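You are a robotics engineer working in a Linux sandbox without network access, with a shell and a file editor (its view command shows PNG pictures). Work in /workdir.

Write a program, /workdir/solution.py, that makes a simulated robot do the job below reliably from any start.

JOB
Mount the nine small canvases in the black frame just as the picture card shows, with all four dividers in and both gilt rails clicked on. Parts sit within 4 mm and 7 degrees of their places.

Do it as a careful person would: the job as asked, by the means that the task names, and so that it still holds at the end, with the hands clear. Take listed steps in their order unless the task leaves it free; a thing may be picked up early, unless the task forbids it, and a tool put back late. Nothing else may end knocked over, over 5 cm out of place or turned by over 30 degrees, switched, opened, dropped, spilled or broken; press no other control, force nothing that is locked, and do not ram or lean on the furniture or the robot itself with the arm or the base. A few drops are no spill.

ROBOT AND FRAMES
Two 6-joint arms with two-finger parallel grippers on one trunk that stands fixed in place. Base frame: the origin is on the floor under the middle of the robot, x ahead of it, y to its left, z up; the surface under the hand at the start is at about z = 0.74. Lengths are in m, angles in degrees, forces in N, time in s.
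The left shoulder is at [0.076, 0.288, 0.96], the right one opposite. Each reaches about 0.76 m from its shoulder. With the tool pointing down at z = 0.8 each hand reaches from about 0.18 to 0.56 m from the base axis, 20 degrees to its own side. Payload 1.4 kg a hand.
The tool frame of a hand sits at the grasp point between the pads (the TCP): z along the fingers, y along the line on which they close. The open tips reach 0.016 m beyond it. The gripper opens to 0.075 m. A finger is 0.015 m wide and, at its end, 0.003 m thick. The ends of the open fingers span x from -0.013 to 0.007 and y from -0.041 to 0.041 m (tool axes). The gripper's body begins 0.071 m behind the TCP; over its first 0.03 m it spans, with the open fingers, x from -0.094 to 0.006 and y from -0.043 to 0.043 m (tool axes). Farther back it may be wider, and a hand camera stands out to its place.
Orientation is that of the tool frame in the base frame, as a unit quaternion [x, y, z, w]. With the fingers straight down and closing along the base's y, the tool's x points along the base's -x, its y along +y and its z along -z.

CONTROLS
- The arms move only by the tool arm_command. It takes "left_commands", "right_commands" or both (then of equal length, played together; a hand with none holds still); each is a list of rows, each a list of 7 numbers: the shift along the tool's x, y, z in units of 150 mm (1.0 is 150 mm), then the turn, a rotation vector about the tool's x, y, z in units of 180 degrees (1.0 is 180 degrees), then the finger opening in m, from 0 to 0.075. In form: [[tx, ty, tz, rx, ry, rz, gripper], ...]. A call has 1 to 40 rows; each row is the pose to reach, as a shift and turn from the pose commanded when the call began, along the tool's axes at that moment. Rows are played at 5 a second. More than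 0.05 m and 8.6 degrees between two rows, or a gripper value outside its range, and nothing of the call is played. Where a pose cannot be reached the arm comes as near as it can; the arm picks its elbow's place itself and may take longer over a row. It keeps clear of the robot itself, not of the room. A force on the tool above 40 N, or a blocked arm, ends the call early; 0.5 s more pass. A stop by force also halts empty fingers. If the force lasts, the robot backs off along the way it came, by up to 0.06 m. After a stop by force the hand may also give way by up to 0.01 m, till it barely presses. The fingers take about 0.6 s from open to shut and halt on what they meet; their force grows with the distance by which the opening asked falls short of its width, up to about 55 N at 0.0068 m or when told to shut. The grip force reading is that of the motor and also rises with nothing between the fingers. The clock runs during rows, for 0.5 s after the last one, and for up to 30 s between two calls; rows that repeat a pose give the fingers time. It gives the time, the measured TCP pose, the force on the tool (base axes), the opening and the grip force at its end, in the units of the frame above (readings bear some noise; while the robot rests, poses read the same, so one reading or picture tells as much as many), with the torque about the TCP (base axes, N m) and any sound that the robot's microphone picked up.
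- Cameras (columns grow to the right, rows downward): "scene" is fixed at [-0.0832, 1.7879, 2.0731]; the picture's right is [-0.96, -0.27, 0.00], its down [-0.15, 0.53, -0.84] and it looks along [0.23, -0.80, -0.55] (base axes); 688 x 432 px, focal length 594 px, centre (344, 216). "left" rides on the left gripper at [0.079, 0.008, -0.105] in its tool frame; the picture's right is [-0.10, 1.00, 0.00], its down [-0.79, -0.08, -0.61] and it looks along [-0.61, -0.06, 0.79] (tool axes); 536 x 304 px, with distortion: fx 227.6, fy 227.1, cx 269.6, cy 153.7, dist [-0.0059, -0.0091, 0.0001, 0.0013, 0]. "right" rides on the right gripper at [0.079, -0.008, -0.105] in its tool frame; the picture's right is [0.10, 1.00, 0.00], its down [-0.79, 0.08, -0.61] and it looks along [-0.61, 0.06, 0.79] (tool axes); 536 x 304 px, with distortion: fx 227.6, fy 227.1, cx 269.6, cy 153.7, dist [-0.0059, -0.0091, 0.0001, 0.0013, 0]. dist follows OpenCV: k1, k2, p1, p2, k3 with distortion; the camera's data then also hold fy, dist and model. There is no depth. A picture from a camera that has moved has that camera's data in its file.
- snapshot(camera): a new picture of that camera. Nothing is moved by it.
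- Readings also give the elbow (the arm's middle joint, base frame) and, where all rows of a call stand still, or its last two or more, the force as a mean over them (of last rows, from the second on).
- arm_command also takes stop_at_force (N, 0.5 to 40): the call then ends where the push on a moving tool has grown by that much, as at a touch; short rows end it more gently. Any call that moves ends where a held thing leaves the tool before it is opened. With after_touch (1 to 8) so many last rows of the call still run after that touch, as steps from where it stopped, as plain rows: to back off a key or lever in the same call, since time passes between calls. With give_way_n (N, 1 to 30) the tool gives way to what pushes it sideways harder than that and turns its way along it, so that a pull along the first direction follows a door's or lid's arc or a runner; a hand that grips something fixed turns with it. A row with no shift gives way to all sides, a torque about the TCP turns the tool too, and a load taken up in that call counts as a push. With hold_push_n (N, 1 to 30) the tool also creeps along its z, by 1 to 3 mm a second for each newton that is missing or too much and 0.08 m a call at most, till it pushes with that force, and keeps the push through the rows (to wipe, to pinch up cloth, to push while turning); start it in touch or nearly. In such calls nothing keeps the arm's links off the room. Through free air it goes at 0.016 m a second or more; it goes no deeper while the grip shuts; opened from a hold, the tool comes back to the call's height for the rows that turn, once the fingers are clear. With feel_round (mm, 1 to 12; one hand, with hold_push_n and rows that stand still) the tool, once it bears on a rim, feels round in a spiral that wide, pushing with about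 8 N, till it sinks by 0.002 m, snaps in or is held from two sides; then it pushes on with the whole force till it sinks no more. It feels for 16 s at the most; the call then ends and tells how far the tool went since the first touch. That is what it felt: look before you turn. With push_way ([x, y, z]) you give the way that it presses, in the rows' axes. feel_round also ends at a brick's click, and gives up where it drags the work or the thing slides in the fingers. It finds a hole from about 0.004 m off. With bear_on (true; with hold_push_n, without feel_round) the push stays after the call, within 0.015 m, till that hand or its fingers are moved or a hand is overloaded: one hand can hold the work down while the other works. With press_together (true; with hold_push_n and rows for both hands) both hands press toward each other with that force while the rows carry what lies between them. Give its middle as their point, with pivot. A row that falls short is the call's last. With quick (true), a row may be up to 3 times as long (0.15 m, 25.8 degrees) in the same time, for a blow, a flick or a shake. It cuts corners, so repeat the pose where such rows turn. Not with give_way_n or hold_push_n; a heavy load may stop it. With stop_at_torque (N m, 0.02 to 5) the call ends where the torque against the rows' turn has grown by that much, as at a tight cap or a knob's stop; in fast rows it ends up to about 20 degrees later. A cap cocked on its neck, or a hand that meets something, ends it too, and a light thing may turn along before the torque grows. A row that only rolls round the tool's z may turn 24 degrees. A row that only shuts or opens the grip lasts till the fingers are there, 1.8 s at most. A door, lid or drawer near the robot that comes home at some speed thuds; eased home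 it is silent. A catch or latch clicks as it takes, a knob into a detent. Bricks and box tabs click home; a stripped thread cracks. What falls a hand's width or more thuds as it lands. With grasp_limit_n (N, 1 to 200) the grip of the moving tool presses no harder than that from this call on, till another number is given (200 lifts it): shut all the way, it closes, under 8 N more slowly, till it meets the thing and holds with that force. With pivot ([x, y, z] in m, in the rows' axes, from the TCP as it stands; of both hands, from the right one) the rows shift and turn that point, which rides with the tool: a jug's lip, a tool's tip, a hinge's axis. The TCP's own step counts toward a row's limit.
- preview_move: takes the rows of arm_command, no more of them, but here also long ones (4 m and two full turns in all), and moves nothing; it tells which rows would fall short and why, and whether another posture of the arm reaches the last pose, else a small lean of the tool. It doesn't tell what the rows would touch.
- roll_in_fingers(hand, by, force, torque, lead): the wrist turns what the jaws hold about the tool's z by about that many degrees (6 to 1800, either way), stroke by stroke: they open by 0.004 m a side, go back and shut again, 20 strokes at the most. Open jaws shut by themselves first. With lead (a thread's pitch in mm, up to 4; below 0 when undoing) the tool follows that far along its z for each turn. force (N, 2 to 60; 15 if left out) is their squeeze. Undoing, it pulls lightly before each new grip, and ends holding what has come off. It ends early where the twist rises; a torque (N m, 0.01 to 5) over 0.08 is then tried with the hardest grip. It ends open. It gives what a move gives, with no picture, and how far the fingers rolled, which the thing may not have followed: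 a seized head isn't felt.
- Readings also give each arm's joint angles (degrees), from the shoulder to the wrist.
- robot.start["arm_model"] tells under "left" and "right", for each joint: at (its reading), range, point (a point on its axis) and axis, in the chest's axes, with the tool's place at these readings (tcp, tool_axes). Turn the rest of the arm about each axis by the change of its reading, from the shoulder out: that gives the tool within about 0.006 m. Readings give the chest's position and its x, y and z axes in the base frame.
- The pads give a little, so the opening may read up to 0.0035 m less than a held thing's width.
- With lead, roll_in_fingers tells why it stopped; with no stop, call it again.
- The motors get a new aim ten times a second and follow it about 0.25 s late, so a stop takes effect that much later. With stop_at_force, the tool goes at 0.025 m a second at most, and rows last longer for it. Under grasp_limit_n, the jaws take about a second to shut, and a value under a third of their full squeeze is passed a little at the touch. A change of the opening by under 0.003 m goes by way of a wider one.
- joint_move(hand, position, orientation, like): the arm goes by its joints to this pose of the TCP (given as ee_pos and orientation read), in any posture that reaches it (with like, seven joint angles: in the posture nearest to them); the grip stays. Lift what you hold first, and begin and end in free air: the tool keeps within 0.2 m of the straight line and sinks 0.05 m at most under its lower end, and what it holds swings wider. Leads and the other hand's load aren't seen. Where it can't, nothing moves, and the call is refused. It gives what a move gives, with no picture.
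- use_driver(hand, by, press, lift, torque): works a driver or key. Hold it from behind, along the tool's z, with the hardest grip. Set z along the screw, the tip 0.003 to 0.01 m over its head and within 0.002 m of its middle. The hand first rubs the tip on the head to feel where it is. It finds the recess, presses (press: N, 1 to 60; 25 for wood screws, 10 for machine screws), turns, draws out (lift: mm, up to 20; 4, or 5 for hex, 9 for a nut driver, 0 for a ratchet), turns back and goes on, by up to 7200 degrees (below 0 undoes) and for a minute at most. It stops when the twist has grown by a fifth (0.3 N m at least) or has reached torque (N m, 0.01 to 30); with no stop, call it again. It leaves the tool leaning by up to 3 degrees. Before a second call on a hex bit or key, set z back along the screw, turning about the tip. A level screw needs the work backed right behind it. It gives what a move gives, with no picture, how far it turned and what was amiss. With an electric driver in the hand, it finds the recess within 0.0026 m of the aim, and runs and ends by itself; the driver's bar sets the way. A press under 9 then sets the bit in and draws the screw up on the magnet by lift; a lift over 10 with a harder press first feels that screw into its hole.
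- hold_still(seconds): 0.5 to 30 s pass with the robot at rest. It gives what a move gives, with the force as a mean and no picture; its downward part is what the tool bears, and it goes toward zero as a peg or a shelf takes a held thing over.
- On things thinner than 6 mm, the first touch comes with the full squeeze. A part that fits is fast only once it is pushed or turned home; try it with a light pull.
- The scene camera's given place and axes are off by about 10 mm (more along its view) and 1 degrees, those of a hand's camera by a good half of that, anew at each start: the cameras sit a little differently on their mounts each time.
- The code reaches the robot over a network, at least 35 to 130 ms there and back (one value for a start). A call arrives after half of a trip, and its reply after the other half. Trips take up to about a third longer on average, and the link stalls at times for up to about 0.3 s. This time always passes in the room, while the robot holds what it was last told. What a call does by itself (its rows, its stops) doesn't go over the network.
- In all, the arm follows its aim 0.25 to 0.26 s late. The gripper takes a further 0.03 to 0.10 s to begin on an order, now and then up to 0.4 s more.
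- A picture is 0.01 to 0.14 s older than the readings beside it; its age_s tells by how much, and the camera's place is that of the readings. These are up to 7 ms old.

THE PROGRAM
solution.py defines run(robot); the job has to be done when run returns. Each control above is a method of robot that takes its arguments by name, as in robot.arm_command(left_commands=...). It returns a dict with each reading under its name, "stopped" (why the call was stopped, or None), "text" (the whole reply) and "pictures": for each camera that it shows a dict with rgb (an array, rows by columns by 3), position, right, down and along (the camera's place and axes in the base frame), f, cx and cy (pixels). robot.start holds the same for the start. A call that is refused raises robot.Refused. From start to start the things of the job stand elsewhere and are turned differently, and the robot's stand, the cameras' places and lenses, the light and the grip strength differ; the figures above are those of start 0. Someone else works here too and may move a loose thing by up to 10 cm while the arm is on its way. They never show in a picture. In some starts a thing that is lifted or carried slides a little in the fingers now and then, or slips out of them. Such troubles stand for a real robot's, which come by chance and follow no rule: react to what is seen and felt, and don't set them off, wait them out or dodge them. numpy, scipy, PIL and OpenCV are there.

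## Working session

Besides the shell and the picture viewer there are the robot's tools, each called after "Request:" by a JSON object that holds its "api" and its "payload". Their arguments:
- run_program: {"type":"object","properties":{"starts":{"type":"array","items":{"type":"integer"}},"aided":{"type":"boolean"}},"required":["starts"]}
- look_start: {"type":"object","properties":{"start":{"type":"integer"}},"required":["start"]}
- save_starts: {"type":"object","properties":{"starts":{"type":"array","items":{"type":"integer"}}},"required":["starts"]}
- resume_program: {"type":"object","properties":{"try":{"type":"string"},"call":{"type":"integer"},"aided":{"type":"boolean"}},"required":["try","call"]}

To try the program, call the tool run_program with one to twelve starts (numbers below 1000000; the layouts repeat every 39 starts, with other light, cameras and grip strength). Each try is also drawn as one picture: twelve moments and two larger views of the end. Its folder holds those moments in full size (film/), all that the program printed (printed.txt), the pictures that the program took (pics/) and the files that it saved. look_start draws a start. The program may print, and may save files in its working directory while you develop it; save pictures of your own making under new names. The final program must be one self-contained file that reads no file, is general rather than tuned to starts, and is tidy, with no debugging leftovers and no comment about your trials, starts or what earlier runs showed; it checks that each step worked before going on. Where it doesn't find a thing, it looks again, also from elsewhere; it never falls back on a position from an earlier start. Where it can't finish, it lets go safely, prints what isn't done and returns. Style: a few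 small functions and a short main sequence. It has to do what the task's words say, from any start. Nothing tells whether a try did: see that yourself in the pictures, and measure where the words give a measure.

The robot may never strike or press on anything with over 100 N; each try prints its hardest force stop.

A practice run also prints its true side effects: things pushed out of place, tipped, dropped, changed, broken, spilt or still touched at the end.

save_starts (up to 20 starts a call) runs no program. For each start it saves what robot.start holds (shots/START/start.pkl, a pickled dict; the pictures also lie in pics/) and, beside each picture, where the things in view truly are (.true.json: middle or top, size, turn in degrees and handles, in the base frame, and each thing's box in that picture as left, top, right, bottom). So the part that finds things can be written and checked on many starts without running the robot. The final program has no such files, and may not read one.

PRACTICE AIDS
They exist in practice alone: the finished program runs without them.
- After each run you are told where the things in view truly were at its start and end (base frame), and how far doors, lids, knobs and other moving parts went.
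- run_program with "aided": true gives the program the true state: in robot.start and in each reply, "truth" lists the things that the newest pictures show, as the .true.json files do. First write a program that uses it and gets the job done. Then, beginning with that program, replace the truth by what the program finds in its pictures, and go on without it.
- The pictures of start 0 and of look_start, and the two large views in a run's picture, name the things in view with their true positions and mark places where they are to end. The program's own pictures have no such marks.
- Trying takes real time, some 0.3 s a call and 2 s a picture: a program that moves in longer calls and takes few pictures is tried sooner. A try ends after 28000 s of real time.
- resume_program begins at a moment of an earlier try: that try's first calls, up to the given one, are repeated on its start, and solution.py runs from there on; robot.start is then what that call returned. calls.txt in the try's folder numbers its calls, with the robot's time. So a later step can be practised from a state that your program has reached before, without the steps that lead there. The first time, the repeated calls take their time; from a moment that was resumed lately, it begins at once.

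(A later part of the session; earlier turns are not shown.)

```bash
cd /workdir && sed -n 330,620p src/60_job.py; cat t54.py; cat solution.py
```

```text
            arm.play([shift(*share * way) @ arm.goal for share in (*np.linspace(0, 1, 25), 1, 1)])
        finally:
            arm.fingers(opening)
            bench.frame = levelled(arm.hand @ in_hand, BENCH)
            arm.move(LIFT @ arm.goal)
    if not bench.see_frame(arm.look()):
        bench.find_frame_again(arm)


# ---------------------------------------------------------------- mounting and checking

# A stroke is a list of (rows, across, height over the rim, roll, pitch, push, stir, sweep) in mm,
# degrees and N. A divider dips one lower edge into its slots and is led against their walls.
DIVIDER_STROKE = (
    (0, -2, 5, 10, 0, 0, 3, 0), (6, -2, -1, 10, 1.2, 0.5, 3, 0), (7, -2, -2, 10, 1.8, 1.5, 2, 3.5),
    (7, -2, -3, 10, 0.8, 2, 2, 3.5), (12, 5, -5, 10, 1.8, 2, 2, 3.5), (9, 2, -8, 2, 3.5, 2.5, 3, 3),
    (6, 0, -10, 0, 4.5, 3, 3, 0), (3, 0, -10, 0, 4.5, 2, 0, 0))
CANVAS_STROKE = (
    (0, 0, 4, 0, 0, 0, 3, 0), (9, 0, -3, 0, 0, 0, 4, 0), (9, 0, -10, 0, 0, 1.5, 5, 0),
    (3, 0, -10, 0, 0, 1, 0, 0))
RAIL_STROKE = (
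    (0, 0, 4, 0, 0, 0, 3, 0), (9, 0, -2, 0, 0.7, 0, 4, 0), (12, 0, -7, 0, 1.5, 1.5, 5, 2),
    (9, 0, -7, 0, 2, 8, 4, 0), (3, 0, -7, 0, 2, 8, 0, 0), (3, 0, -7, 0, 2, 1, 0, 0))
# For each shape: the height of the rim, the height under which the part has gone in, the stroke.
STROKES = {SHORT: (0.01, 0.009, DIVIDER_STROKE), LONG: (0.005, 0.0045, DIVIDER_STROKE),
           RAIL: (0.007, 0.0032, RAIL_STROKE),
           **dict.fromkeys(CANVASES, (0.01, 0.0045, CANVAS_STROKE))}


def stroke(bench, place):
    """The held part's way into its place, in the frame's axes, with each row's push and stir."""
    hold, shape = bench.hold, bench.hold.shape
    rim, _, keys = STROKES[shape]
    rows = np.concatenate([np.linspace(a[1:], b[1:], b[0] + 1)[:-1]
                           for a, b in zip(keys, keys[1:])])
    wall = np.sign(apply(inverse(bench.frame @ place @ hold.facing), hold.arm.base)[1])
    pivot = shift(inverse(hold.in_hand @ hold.facing)[0, 3], wall * shape.half[0],
                  0.005 * (shape is LONG))
    way = [place @ hold.facing
           @ shift(sweep / 1000 * np.sin(k * 0.9), wall * across / 1000, max(rim + up / 1000, 0))
           @ pivot @ turn(-wall * roll, pitch, 0) @ inverse(pivot) @ inverse(hold.facing)
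           for k, (across, up, roll, pitch, _, _, sweep) in enumerate(rows)]
    return way, rows[:, 4], rows[:, 5] / 1000


def jog(hold, seat):
    """Shoves a divider to and fro between loose fingers, so that a raised end drops in."""
    arm = hold.arm
    arm.goal, arm.trim = arm.hand, np.zeros(6)
    arm.fingers(width(hold.shape) + 0.0016)
    rows = [hold.hand_for(seat @ shift(x, 0, 0.003))
            for x in 0.0055 * np.sin(np.linspace(0, 2 * np.pi, 34))]
    arm.play(stirred(rows, [0.002] * len(rows)))


def insert(bench, place):
    """Lines the held part up with its place and works it in; tells whether it went down."""
    hold, arm, clicks = bench.hold, bench.hold.arm, bench.clicks
    TAG[0] = 'insert ' + hold.shape.name  # DEV
    rim, entered, _ = STROKES[hold.shape]
    way, pushes, stirs = stroke(bench, place)
    arm.travel(hold.hand_for(LIFT @ bench.frame @ place))
    for attempt in range(3):
        if attempt:
            arm.move(hold.hand_for(shift(0, 0, 0.006) @ bench.frame @ way[0]))
        if not line_up(bench, way[0], 0.0007):
            arm.move(LIFT @ arm.goal)
            bench.find_frame_again(arm)
            return False
        give = arm.pressed(arm.hand)
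        hands = [shift(*push * give) @ hold.hand_for(bench.frame @ T)
                 for T, push in zip(way, pushes)]
        arm.play(stirred(hands, stirs * (1 + attempt / 2)))
        hold.level()
        view = arm.look()
        bench.see_frame(view, [(hold.shape, hold.pose)])
        height = hold.between(bench.frame @ place, hold.pose)[2]
        say('   stroke', attempt, mm(from_vector(hold.between(bench.frame @ place, hold.pose))), bench.sounds, truth_in_frame(view, hold.shape, place), 'n', view.n)  # DEV
        if hold.shape in DIVIDERS and 0.2 * rim < height < entered:
            jog(hold, bench.frame @ place)
        if height < entered or bench.clicks > clicks:
            return True
        if hold.shape is RAIL:
            hold.in_hand = hold.in_hand @ shift(0, 0, np.clip(rim - height, -0.004, 0.002))
    arm.move(LIFT @ arm.goal)
    return False


def press_home(bench, place, clicks):
    """Presses on a rail with the shut fingers until that many rails are clicked on."""
    TAG[0] = 'press'  # DEV
    for push in (8, 14):
        if bench.clicks >= clicks:
            return
        seat = bench.frame @ place
        arm, grip = min(itertools.product(bench.arms, grips(RAIL)), key=lambda choice:
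                        effort(choice[0], seat @ choice[1]) - (choice[0] in bench.busy))
        bench.use(arm).opening = 0
        arm.travel(LIFT @ seat @ grip)
        if not bench.see_frame(arm.look(), [(RAIL, seat)]):
            bench.find_frame_again(arm)
            continue
        top = shift(0, 0, 0.008) @ bench.frame @ place @ grip
        arm.settle(shift(0, 0, 0.008) @ top, 0.002)
        forces = np.r_[np.linspace(0, push, 12), [push] * 4, np.linspace(push, 0, 4)]
        rows = [shift(*force * arm.pressed(top)) @ top for force in forces]
        arm.play(stirred(rows, [0.002] * len(rows)))
        say('   pressed', push, bench.sounds, mm(inverse(top) @ arm.hand))  # DEV
        arm.move(LIFT @ top)


def side_views(bench, place, points):
    """Two pictures of a place in the frame from either side, each with the frame's pose in it."""
    views = []
    for side in (1, -1):
        view = bench.check_frame(apply(place, points), lambda eyes: 4 * np.abs(
            unit(eyes) @ (bench.frame @ place)[:3, 0] - 0.5 * side))
        views.append((view, bench.frame))
    return views


def sits(bench, shape, place, views):
    """Whether a part sits in its place. An end that lies too high shows off to either side."""
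    ends = np.array([(0, y, shape.height) for y in (-shape.half[1], shape.half[1])])
    offsets, slopes, qualities, motifs = [], [], [], []
    for view, frame in views:
        seat, spread = frame @ place, (0.004, 0.003, 0.0001, 0.05, 0.05, 3)
        seen, quality = view.fit(shape, seat, spread, [(bench.body, frame)], (8, 5, 3, 2))
        points = apply(inverse(seat) @ seen, ends)
        rays = apply(inverse(seat), view.camera[:3, 3]) - points
        offsets.append(points - ends)
        slopes.append(rays / rays[:, 2:])
        qualities.append(quality)
        motifs.append(motif_turns(view, shape, seen) if shape in CANVASES else np.eye(4)[0])
    apart, parallax = (slopes[0] - slopes[1])[:, 0], (offsets[1] - offsets[0])[:, 0]
    heights = parallax * apart / (apart ** 2 + 0.05)
    off, motifs = np.mean(offsets, 0) + np.mean(slopes, 0) * heights[:, None], np.max(motifs, 0)
    say('   sits', shape.name, np.ravel(qualities), motifs, 'apart %.2f' % apart.mean(), 'off', np.ravel(off * 1000).round(1), truth_in_frame(view, shape, place), 'n', view.n)  # DEV
    return (min(qualities) > 0.3 and np.mean(qualities) > 0.53
            and motifs[0] > max(0.15, *motifs[1:]) and heights.max() < 0.003
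            and np.abs(off[:, 0]).max() < 0.0033 and abs(off[:, 1].mean()) < 0.0038)


def confirm(bench, part, place, clicked):
    """Looks whether a part sits in its place, and notes it as mounted or as lying askew."""
    TAG[0] = 'check ' + part.shape.name  # DEV
    bench.set_place(part, place)
    try:
        views = side_views(bench, place, outline(part.shape, 0.015))
    finally:
        bench.set_place(part, None)
    if sits(bench, part.shape, place, views) or clicked:
        bench.set_place(part, place)
    else:
        part.pose = bench.frame @ shift(0, 0, 0.002) @ place
        part.askew, part.failures = True, part.failures + 1


def mount(bench, place):
    """Puts the held part in its place and checks it; one that does not go in is set aside."""
    part, clicks = bench.hold.part, bench.clicks
    if insert(bench, place):
        release(bench)
        if part.shape is RAIL:
            press_home(bench, place, clicks + 1)
        confirm(bench, part, place, bench.clicks > clicks)
    else:
        part.failures += 1
        set_down(bench, best_spot(bench))


def inspect(bench):
    """Presses home a rail that has come off its pins, and looks once more at the canvases and
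    rails; those that do not sit count as loose again."""
    for place in bench.places[RAIL]:
        press_home(bench, place, 2)
    TAG[0] = 'inspect'  # DEV
    views = side_views(bench, pose(), WHOLE_FRAME)
    for part in bench.parts:
        if part.shape not in DIVIDERS:
            place = part.place
            bench.set_place(part, None)
            if sits(bench, part.shape, place, views):
                bench.set_place(part, place)
            else:
                confirm(bench, part, place, part.shape is RAIL and bench.clicks == 2)


# ---------------------------------------------------------------- the job

def open_places(bench, part):
    """The places in the frame that are open for a part."""
    shape, yaws = part.shape.upright, (0, 180) if part.shape in BARS else (0,)
    taken = [other.place for other in bench.mounted() if other.shape is shape]
    return [place @ turn(0, 0, yaw) for place in bench.places[shape] for yaw in yaws
            if all(distance(place, other) > 0.01 for other in taken)]


def advance(bench, part, clear_of=()):
    """Moves a part once: into its place, or to where it lies flat, can be taken better or is
    clear of the frame's way."""
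    checkpoint(bench, part)  # DEV
    bench.current, part.moves = part, part.moves + 1
    if part.moves > 24:
        raise Lost(f'a {part.shape.name} does not go into its place')
    spots, places = bench.free_spots(part, clear_of), open_places(bench, part)
    aside = part.askew or part.shape.tipped or len(clear_of)
    goals, stops = (spots, []) if aside else ([bench.frame @ place for place in places], spots)
    cost, arm, grip, target, final = plan_hop(bench.arms, part.shape, part.pose, goals, stops,
                                              bench.beside(part), part.failures)
    say('%.0f' % max(a.reply['time_s'] for a in bench.arms), 'PLAN', part.shape.name, '%.1f' % cost, arm.name, 'side %.0f lean %.0f' % (yaw_of(grip), 180 - tilt_of(grip)), mm(part.pose)[[0, 1, 2, 5]].round(), mm(target)[[0, 1, 2, 5]].round(), final and not aside, 'askew' * bool(part.askew))  # DEV
    if cost > 16 and part.shape in CANVASES and part.pose[0, 3] > 0.46 and not aside:
        fetch(bench, part)
    elif cost == np.inf:
        raise Lost(f'no way is found to move a {part.shape.name}')
    elif pick(bench, arm, part, grip):
        if part.shape.tipped and not part.askew:
            roll_upright(bench)
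        elif aside or not final:
            set_down(bench, target)
        else:
            mount(bench, min(places, key=lambda T: np.abs(bench.frame @ T - target).sum()))


def next_part(bench):
    """What lies askew; then grey dividers, white ones, the canvases from near to far, rails."""
    def rank(part):
        return (not part.askew, {SHORT: 0, LONG: 1, RAIL: 3}.get(part.shape.upright, 2),
                part is not bench.current, np.linalg.norm(part.pose[:3, 3] - bench.right.base))
    return min(bench.loose(), key=rank)


def next_step(bench):
    """Moves a part, or the frame: till it holds a canvas, it is kept where both arms work well."""
    part, way, blocking = next_part(bench), None, []
    no_canvas = all(other.shape in BARS for other in bench.mounted())
    if no_canvas and bench.slides < 8 and not part.askew:
        way, blocking = way_for_frame(bench)
    if way is None:
        advance(bench, part)
    elif blocking:
        say('CLEAR', mm(bench.frame), mm(way[-1]), [part.shape.name for part in blocking])  # DEV
        advance(bench, min(blocking, key=lambda part: part.pose[1, 3]), way)
    else:
        say('DRAW', mm(bench.frame), mm(way[-1]))  # DEV
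        bench.current, bench.slides = None, bench.slides + 1
        slide_frame(bench, way[-1])


def prepare(bench):
    bench.calibrate_both()
    bench.read_card()
    bench.survey()


def assemble(bench):
    for _ in range(200):
        try:
            bench.locate()
            if not bench.loose():
                inspect(bench)
            if not bench.loose():
                return
            next_step(bench)
        except Trouble as trouble:
            print('A step is taken again:', trouble)
            say('  TROUBLE', trouble)  # DEV
            if bench.current:
                bench.current.failures += 1
            let_go(bench)


def tell(bench):
    left_out = [part.shape.name for part in bench.parts if part.place is None]
    if left_out or bench.clicks < 2:
        print(f"Not mounted: {', '.join(left_out) or 'none'}. Rails clicked on: {bench.clicks}.")
    else:
        print('All parts are mounted, and both rails are clicked on.')


def run(robot):
    bench = Bench(robot)
    try:
        prepare(bench)
        assemble(bench)
    except (Trouble, Lost, robot.Refused) as reason:
        print('Stopped:', reason)
        let_go(bench)
    with contextlib.suppress(Trouble):
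        bench.use(None)
    tell(bench)
exec(open('dev.py').read())
import sys,random
say=lambda *a:0
if not os.path.exists('bench_div.pkl'):
    out=[]
    for d in sorted(glob.glob('runs/03[3-7]_*'))+['runs/041_start120']:
        try: V=views(d)
        except Exception: continue
        got=[]
        for m in V:
            for t in m['truth'] or []:
                if t['name']=='short divider' and t['centre'][2]<.7485 and m['n']>20:
                    v=mkview(m); T=flat(*t['centre'][:2],BENCH,t['yaw'])
                    line=apply(T,np.linspace((0,-.098,.01),(0,.098,.01),30)); line2=apply(T,np.linspace((-.098,0,.01),(.098,0,.01),30))
                    if v.shows(v.pixels(line2)).mean()>.75 and np.linalg.norm(v.camera[:3,3]-T[:3,3])<.42 and m['gap']<.005: got.append((d,m,t))
        random.Random(1).shuffle(got); out+=got[:(14 if '041' in d else 4)]
    pickle.dump(out,open('bench_div.pkl','wb'))
out=pickle.load(open('bench_div.pkl','rb')); res=[]; ims=[]
for d,m,t in out:
    v=mkview(m); c=np.array(t['centre'])
    f=find_bars(v,[b for b in BARS if b.upright in DIVIDERS],v.on_bench(268,90),.3,lambda T:())
    near=[s for s in f if np.linalg.norm(s.pose[:2,3]-c[:2])<.08 and abs(((yaw_of(s.pose)-t['yaw'])%180)-90)<8 and abs(apply(inverse(s.pose),c)[0])<.02]
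    b=max(near,key=lambda s:s.quality,default=None)
    print(d[5:],m['n'],'tilt %.0f'%t['tilt'],'dist %.2f'%np.linalg.norm(v.camera[:3,3]-c),b and '%.2f %s %s %s'%(b.quality,b.shape.name,b.shape.tipped,(apply(inverse(b.pose),c)*1000).round()))
    res.append(bool(b) and b.quality>.41 and b.shape.upright is SHORT)
    im=v.picture['rgb'].copy(); cv2.circle(im,tuple(v.pixels(c).astype(int)),8,(0,255,0) if res[-1] else (255,0,0),1); ims.append(im)
print(sum(res),len(res)); wr('v/a.png',grid([i for i,r in zip(ims,res) if not r][:12],3))
exec(open('/workdir/dev.py').read())
src=open('/workdir/src/60_job.py').read(); src=src[src.index('def roll_upright'):src.index('def let_go')]
exec(src.replace('roll_upright','tip_over').replace('48 * way','62 * way').replace('-hold.shape.tipped','WAY[0]').replace('bench.forget(part, spots[k])','SPOT.append(spots[k])').replace('edge @ turn','shift(0,0,0.004) @ edge @ turn'))
WAY=[1]; SPOT=[]
def assemble(b):
    greys=[p for p in b.parts if p.shape is SHORT]; rail=[p for p in b.parts if p.shape is RAIL]
    for p,tip in ((rail[0],1),(greys[0],1),(greys[1],0)):
        try:
            cost,arm,grip,target,final=plan_hop(b.arms,p.shape,p.pose,[T for T in b.free_spots(p) if T[2,3]<BENCH+.005],[],b.beside(p),0)
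            if not pick(b,arm,p,grip): continue
            if tip:
                tip_over(b); p.pose=SPOT[-1]
            else: set_down(b,target); SPOT.append(target)
        except Trouble as e: say('TROUBLE',e); let_go(b)
    checkpoint(b)
    TAG[0]='close'
    for T in SPOT:
        ways=[]
        for k in range(3):
            size=.1; square=np.array([(x,y,0) for x in(-1,1) for y in(-1,1)])
            v=b.look_at(np.r_[size*square,.03*square,.01*square]+(*T[:2,3],BENCH+.01),lambda eyes: sum(3*(unit(eyes)@way>.94) for way in ways)); ways.append(unit(v.camera[:3,3]-T[:3,3]))
    TAG[0]='tour'
    for arm in b.arms:
        for st in SURVEY[:4]+CLOSER[::2]: b.look_from(arm,st)
```

```bash
cd /workdir && cat dev.py | head -120; cat lg.sh; for s in 0 2 4 10 12; do echo == $s; grep -E "roll|edge down|drawn|TROUBLE" runs/043_start$s/log.txt | cut -c1-170; done
```

```text
# dev harness: loads the sources, adds logging
import glob,pickle,time,os,sys,json
for _f in sorted(glob.glob('/workdir/src/[0-9]*.py')): exec(compile(open(_f).read(),_f,'exec'))
np.set_printoptions(suppress=True,linewidth=200,precision=2)
def tilt_of(T): return np.degrees(np.arccos(np.clip(T[2, 2], -1, 1)))
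def mm(T): v=to_vector(T); return np.r_[v[:3]*1000,v[3:]].round(2)
def say(*a):
    with open('log.txt','a') as f: print(*a,file=f)
def draw(view,items,K=2,gam=0.6):
    im=cv2.resize((255*np.clip(view.rgb/255.,0,1)**gam).astype(np.uint8),None,fx=K,fy=K,interpolation=cv2.INTER_CUBIC)
    for i,(s,T) in enumerate(items):
        P,n,c=view.edges(s,T,items[:i]+items[i+1:])
        if len(P)==0: continue
        uv=view.pixels(apply(T,P)); off,st=find_edges(view.sharp,uv,n,c,2)
        for u,o,w in zip(uv,off,st):
            cv2.circle(im,tuple(np.round(((u+.5)*K-.5)*8).astype(int)),6,(0,255,0) if abs(o)<1 and w>10 else (255,0,0),-1,cv2.LINE_AA,3)
    return im
def wr(n,im): cv2.imwrite(n,im[...,::-1])
def things(arm):
    return arm.robot.snapshot(camera=arm.name)['truth']
def tpose(t): return flat(t['centre'][0],t['centre'][1],t['foot_top_z'][0],t['yaw'])
_VIEWS=[]; TAG=['']
def _look(self):
    r=self.robot.snapshot(camera=self.name); p=r['pictures'][self.name]; self.listen(r)
    if r.get('heard'): say('   HEARD in snapshot',r['heard'])
    with open('views.pkl','ab') as f: pickle.dump(dict(n=len(_VIEWS),arm=self.name,p={k:v for k,v in p.items() if k!='rgb'},base=self.base,reading=self.reading,offsets=self.offsets,mount=self.mount,gap=self.gap,truth=r.get('truth'),tag=TAG[0],time=self.reply['time_s']),f)
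    _VIEWS.append(1); v=View(p,self.hand,self.mount,self.gap); v.n=len(_VIEWS)-1; v.truth=r.get('truth'); return v
Arm.look=_look
def views(d,final=False):
    out=[]; fs=[f for f in sorted(glob.glob(d+'/pics/*.png'),key=lambda f:int(f.split('/')[-1].split('_')[0])) if int(f.split('/')[-1].split('_')[0])>0]
    with open(d+'/views.pkl','rb') as f:
        while True:
            try: out.append(pickle.load(f))
            except EOFError: break
    last={m['arm']:m for m in out}
    for m,f in zip(out,fs[len(fs)-len(out):] if len(fs)>len(out) else fs):
        m['file']=f
        if final: m.update({k:v for k,v in last[m['arm']].items() if k in('offsets','mount','base')})
    return out
def mkview(m):
    base=np.array([.06,.3 if m['arm']=='left' else -.3,.96])
    v=View(dict(m['p'],rgb=cv2.imread(m['file'])[...,::-1].copy()),forward(m.get('base',base),joints(base,m['reading'])+m['offsets']),m['mount'],m['gap']); v.n=m['n']; v.truth=m['truth']; return v
def grid(ims,c):
    h=max(i.shape[0] for i in ims); w=max(i.shape[1] for i in ims); o=np.zeros(((len(ims)+c-1)//c*h,c*w,3),np.uint8)
    for k,i in enumerate(ims): o[k//c*h:k//c*h+i.shape[0],k%c*w:k%c*w+i.shape[1]]=i
    return o
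def truth_in_frame(view,shape,place):
    if not getattr(view,'truth',None): return ''
    try:
        F=tpose([t for t in view.truth if 'frame' in t['name']][0]); S=F@place
        nm={SHORT:'short divider',LONG:'long divider'}.get(shape.upright,shape.upright.name)
        t=min((t for t in view.truth if t['name']==nm),key=lambda t:np.linalg.norm(t['centre']-S[:3,3]))
        d=apply(inverse(S),np.array(t['centre']))*1000
        return 'TRUE(%.0f %.0f z %.0f..%.0f yaw %.0f)'%(d[0],d[1],(t['foot_top_z'][0]-BENCH-place[2,3])*1000,(t['foot_top_z'][1]-BENCH-place[2,3]-shape.height)*1000,(t['yaw']-yaw_of(S)+90)%180-90)
    except Exception as e: return 'TRUE?'
def report(bench,part,vs):
    nm={SHORT:'short divider',LONG:'long divider'}.get(part.shape,part.shape.name)
    ts=[t for v in vs for t in (v.truth or []) if t['name']==nm]
    if not ts: return say('  seen',nm,mm(part.pose)[[0,1,2,5]])
    t=min(ts,key=lambda t:np.linalg.norm(t['centre']-part.pose[:3,3])); e=mm(inverse(tpose(t))@part.pose)[[0,1,2,5]]
    say('  seen',nm,mm(part.pose)[[0,1,2,5]].round(0),'err',e.round(0))
def truth_of(view,shape,T):
    if not getattr(view,'truth',None): return ''
    nm={SHORT:'short divider',LONG:'long divider'}.get(shape.upright,shape.upright.name)
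    ts=[t for t in view.truth if t['name']==nm]
    if not ts: return 'T?'
    t=min(ts,key=lambda t:np.linalg.norm(t['centre']-T[:3,3]))
    d=apply(inverse(T),np.array(t['centre']))*1000-[0,0,shape.height*500]
    return 'T(%.0f %.0f %.0f tilt %.0f/%.0f)'%(*d,t['tilt'],tilt_of(T))
def peek(arm,hold):
    v=arm.look(); nm={SHORT:'short divider',LONG:'long divider'}.get(hold.shape.upright,hold.shape.upright.name)
    ts=[t for t in v.truth or [] if t['name']==nm]
    if ts:
        t=min(ts,key=lambda t:np.linalg.norm(t['centre']-hold.pose[:3,3])); say('    peek',v.n,np.round(np.array(t['centre'])*1000),np.round(np.array(t['foot_top_z'])*1000),'tilt',t['tilt'],'gap %.1f'%(arm.gap*1000),arm.reply[arm.name+'_contact_force'])
_note=Arm.note
def _n(self,reply):
    _note(self,reply)
    t=[l for l in reply.get('text','').split('\n') if l.strip() and not re.match(r'(left|right)_[a-z_ ]+: [-\[0-9]|time_s|chest|stops so far|(left|right) joints allow',l)]
    if VERBOSE[0] and hasattr(self,'aim'): say('      call',getattr(self.robot,'n',0),self.name,'%.1f'%reply['time_s'],mm(self.reading)[:3],'trunk %.3f'%room_to_trunk(self.hand),'lim %.0f'%self.reaches(self.hand), reply[self.name+'_joint angles'])
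    if t and reply is not self.robot.start: say('   TEXT',self.name,' | '.join(t)[:400])
Arm.note=_n
_travel=Arm.travel
def _t(self,T):
    if self.reply['time_s']>CAP[0]: CAP[0]=1e9; raise Lost('dev time cap')
    _travel(self,T)
Arm.travel=_t
CAP=[3000]; VERBOSE=[0]; RESUME=[None]
class Counted:
    def __init__(s,r,n=0): s.r=r; s.n=n; s.start=r.start; s.Refused=r.Refused
    def __getattr__(s,k):
        def f(**a): s.n+=1; return getattr(s.r,k)(**a)
        return f
SHAPES={s.name+str(s.tipped or ''):s for s in (FRAME,*BARS,*CANVASES)}
def checkpoint(bench,part=None):
    class P(pickle.Pickler):
        def persistent_id(s,o):
            if isinstance(o,Shape): return ('shape',o.name+str(o.tipped or ''))
            if isinstance(o,Arm): return ('arm',bench.arms.index(o))
            if isinstance(o,Part): return ('part',bench.parts.index(o))
            if isinstance(o,Counted): return ('robot',0)
    n=bench.left.robot.n
    with open('state_%d.pkl'%n,'wb') as f: P(f).dump((bench.__dict__,[dict(a.__dict__,reply={k:v for k,v in a.reply.items() if k!='pictures'}) for a in bench.arms],[p.__dict__ for p in bench.parts]))
    say('CHECKPOINT',n,part and part.shape.name)
def restore(robot,path):
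    b=Bench.__new__(Bench); arms=[Arm.__new__(Arm) for _ in range(2)]; parts=[Part(RAIL) for _ in range(15)]
    class U(pickle.Unpickler):
        def persistent_load(s,p): return {'shape':SHAPES,'arm':arms,'part':parts,'robot':[robot]}[p[0]][p[1]]
    d,A,Ps=U(open(path,'rb')).load(); b.__dict__.update(d)
    for o,x in zip(arms+parts,A+Ps): o.__dict__.update(x)
    b.set_place(parts[0],parts[0].place); return b
_run=run
def run(robot):
    import traceback
    global Bench,prepare
    robot=Counted(robot)
    try:
        if RESUME[0]:
            robot.n=int(RESUME[0].split('_')[-1][:-4]); b=restore(robot,'/workdir/runs/'+RESUME[0]); Bench=lambda r:b; prepare=lambda b:0
        _run(robot)
    except Exception: say(traceback.format_exc()); print('FAILED',traceback.format_exc()[-300:])
#!/bin/bash
# condensed log
grep -v "frame 0.[6-9]\|frame 1.0\|held [01].[06-9]\|  seen \|line up\|settle\|CHECKP\|  gap \|loose [01].[07-9]\| at [01].[04-9]" runs/$1/log.txt | cut -c1-${2:-150}
== 0
   roll 15.0 [481.   420.   740.     0.     0.   106.21] [ 40.27  61.32  85.3   44.94 -62.78 -21.82]
   edge down [ 2.91  2.69  1.38 -0.36  0.27 -0.61]
   drawn [34.09 -0.96  6.68 -0.14 -0.04  0.14]
   roll 53.9 [ 369.   -380.    740.      0.      0.    121.21] [-65.74  89.3   35.78  -6.9    6.16 -87.31]
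   edge down [-0.58 18.56 -5.95 -1.48 -0.06 -0.16]
   drawn [30.09 -1.42 20.73  0.13  1.17 -0.18]
TROUBLE the left arm does not reach there
== 2
   roll 13.5 [392.   380.   740.     0.     0.   118.87] [ 42.05  52.36 109.06  40.02 -59.83 -25.06]
   edge down [ 1.16 -0.28 -0.87 -0.07 -0.1   0.42]
   drawn [33.97 -1.45  7.58 -0.43  0.23  0.13]
   roll 40.7 [ 504.   -260.    740.      0.      0.    118.87] [-47.08  80.69  54.46 -16.44 -12.27 -96.79]
   edge down [-0.13 13.36 -4.12 -1.19 -0.07 -0.21]
   drawn [29.45  3.29 15.85 -0.44  1.72 -0.32]
== 4
   roll 16.0 [ 492.   -260.    740.      0.      0.     86.15] [-42.15  85.48  39.39   4.94 -42.76  60.21]
   edge down [ 0.62  0.24 -0.05  0.17  0.09  0.06]
   drawn [33.28  1.46  0.1   0.42  0.09 -0.03]
   roll 50.8 [ 492.    260.    740.     -0.     -0.   -153.85] [-20.51  48.25 143.78 -64.28  40.03 -62.83]
   edge down [-0.72  2.32 -0.97 -0.57  0.19 -0.44]
   drawn [30.56  1.94  7.11  0.39  1.11  0.1 ]
== 10
   roll 24.6 [ 240.  -260.   740.     0.     0.    27.9] [-54.45  69.82  70.54   3.11 -58.5   28.  ]
   edge down [-2.59 -2.4  -1.41  0.74 -0.02  0.25]
   drawn [34.04 -0.58  5.25  0.03 -0.21  0.04]
   roll 40.8 [268.  420.  740.    0.    0.  -62.1] [ -8.04  53.03 116.99  57.62  45.83  57.31]
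   edge down [-1.65  4.26 -4.08  0.19  0.23 -0.2 ]
   drawn [33.64  2.16  9.26  0.17 -0.04  0.15]
== 12
   roll 14.7 [419.   380.   740.     0.     0.   115.39] [ 41.15  52.36 106.55  32.86 -61.7  -17.82]
   edge down [ 0.59  1.45 -0.67 -0.14  0.09 -0.1 ]
   drawn [33.46 -0.91  5.45 -0.28  0.08  0.06]
   roll inf [335.   180.   740.     0.     0.    -4.61] [-19.56  99.39   5.44 137.39  -5.69  97.06]
TROUBLE the left arm has no room to turn a bar over
```

```bash
cd /workdir && sed -i "s#sorted(glob.glob('runs/03\[3-7\]_\*'))+\['runs/041_start120'\]#sorted(glob.glob('runs/03[3-7]_*'))+['runs/041_start120']+sorted(glob.glob('runs/043_*'))#; s#(14 if '041' in d else 4)#(10 if '04' in d[:8] else 4)#" t54.py && rm bench_div.pkl && time python3 t54.py
```

```text
033_start8 57 tilt 0 dist 0.32 -0.05 tipped grey divider -1 [-20.  64.  -8.]
033_start8 76 tilt 0 dist 0.25 None
033_start8 75 tilt 0 dist 0.27 None
033_start8 56 tilt 0 dist 0.35 None
041_start120 43 tilt 90 dist 0.37 None
041_start120 45 tilt 90 dist 0.31 None
041_start120 46 tilt 90 dist 0.37 None
041_start120 21 tilt 90 dist 0.20 None
041_start120 41 tilt 90 dist 0.29 None
043_start0 67 tilt 90 dist 0.32 None
043_start0 49 tilt 90 dist 0.21 None
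043_start0 51 tilt 90 dist 0.20 None
043_start0 50 tilt 90 dist 0.20 None
043_start10 57 tilt 0 dist 0.25 None
043_start10 46 tilt 0 dist 0.18 None
043_start12 58 tilt 0 dist 0.31 None
043_start12 64 tilt 0 dist 0.31 None
043_start12 48 tilt 0 dist 0.20 None
043_start12 64 tilt 0 dist 0.25 None
043_start12 52 tilt 0 dist 0.31 None
043_start12 50 tilt 0 dist 0.28 None
043_start12 53 tilt 0 dist 0.36 None
043_start12 57 tilt 0 dist 0.29 None
043_start12 61 tilt 0 dist 0.35 None
043_start12 51 tilt 0 dist 0.37 None
043_start2 62 tilt 0 dist 0.27 None
043_start2 72 tilt 0 dist 0.38 None
043_start2 49 tilt 0 dist 0.21 None
043_start2 65 tilt 0 dist 0.38 None
043_start2 55 tilt 0 dist 0.33 None
043_start2 59 tilt 0 dist 0.39 None
043_start2 52 tilt 0 dist 0.19 None
043_start2 67 tilt 0 dist 0.39 None
043_start2 54 tilt 0 dist 0.19 None
043_start2 50 tilt 0 dist 0.29 None
043_start4 51 tilt 0 dist 0.31 None
043_start4 57 tilt 0 dist 0.36 None
043_start4 47 tilt 0 dist 0.20 None
043_start4 55 tilt 0 dist 0.30 None
043_start4 62 tilt 0 dist 0.36 None
043_start4 46 tilt 0 dist 0.20 None
043_start4 52 tilt 0 dist 0.37 None
043_start4 50 tilt 0 dist 0.36 None
0 43
real	0m37.509s
user	0m37.194s
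sys	0m0.676s
```

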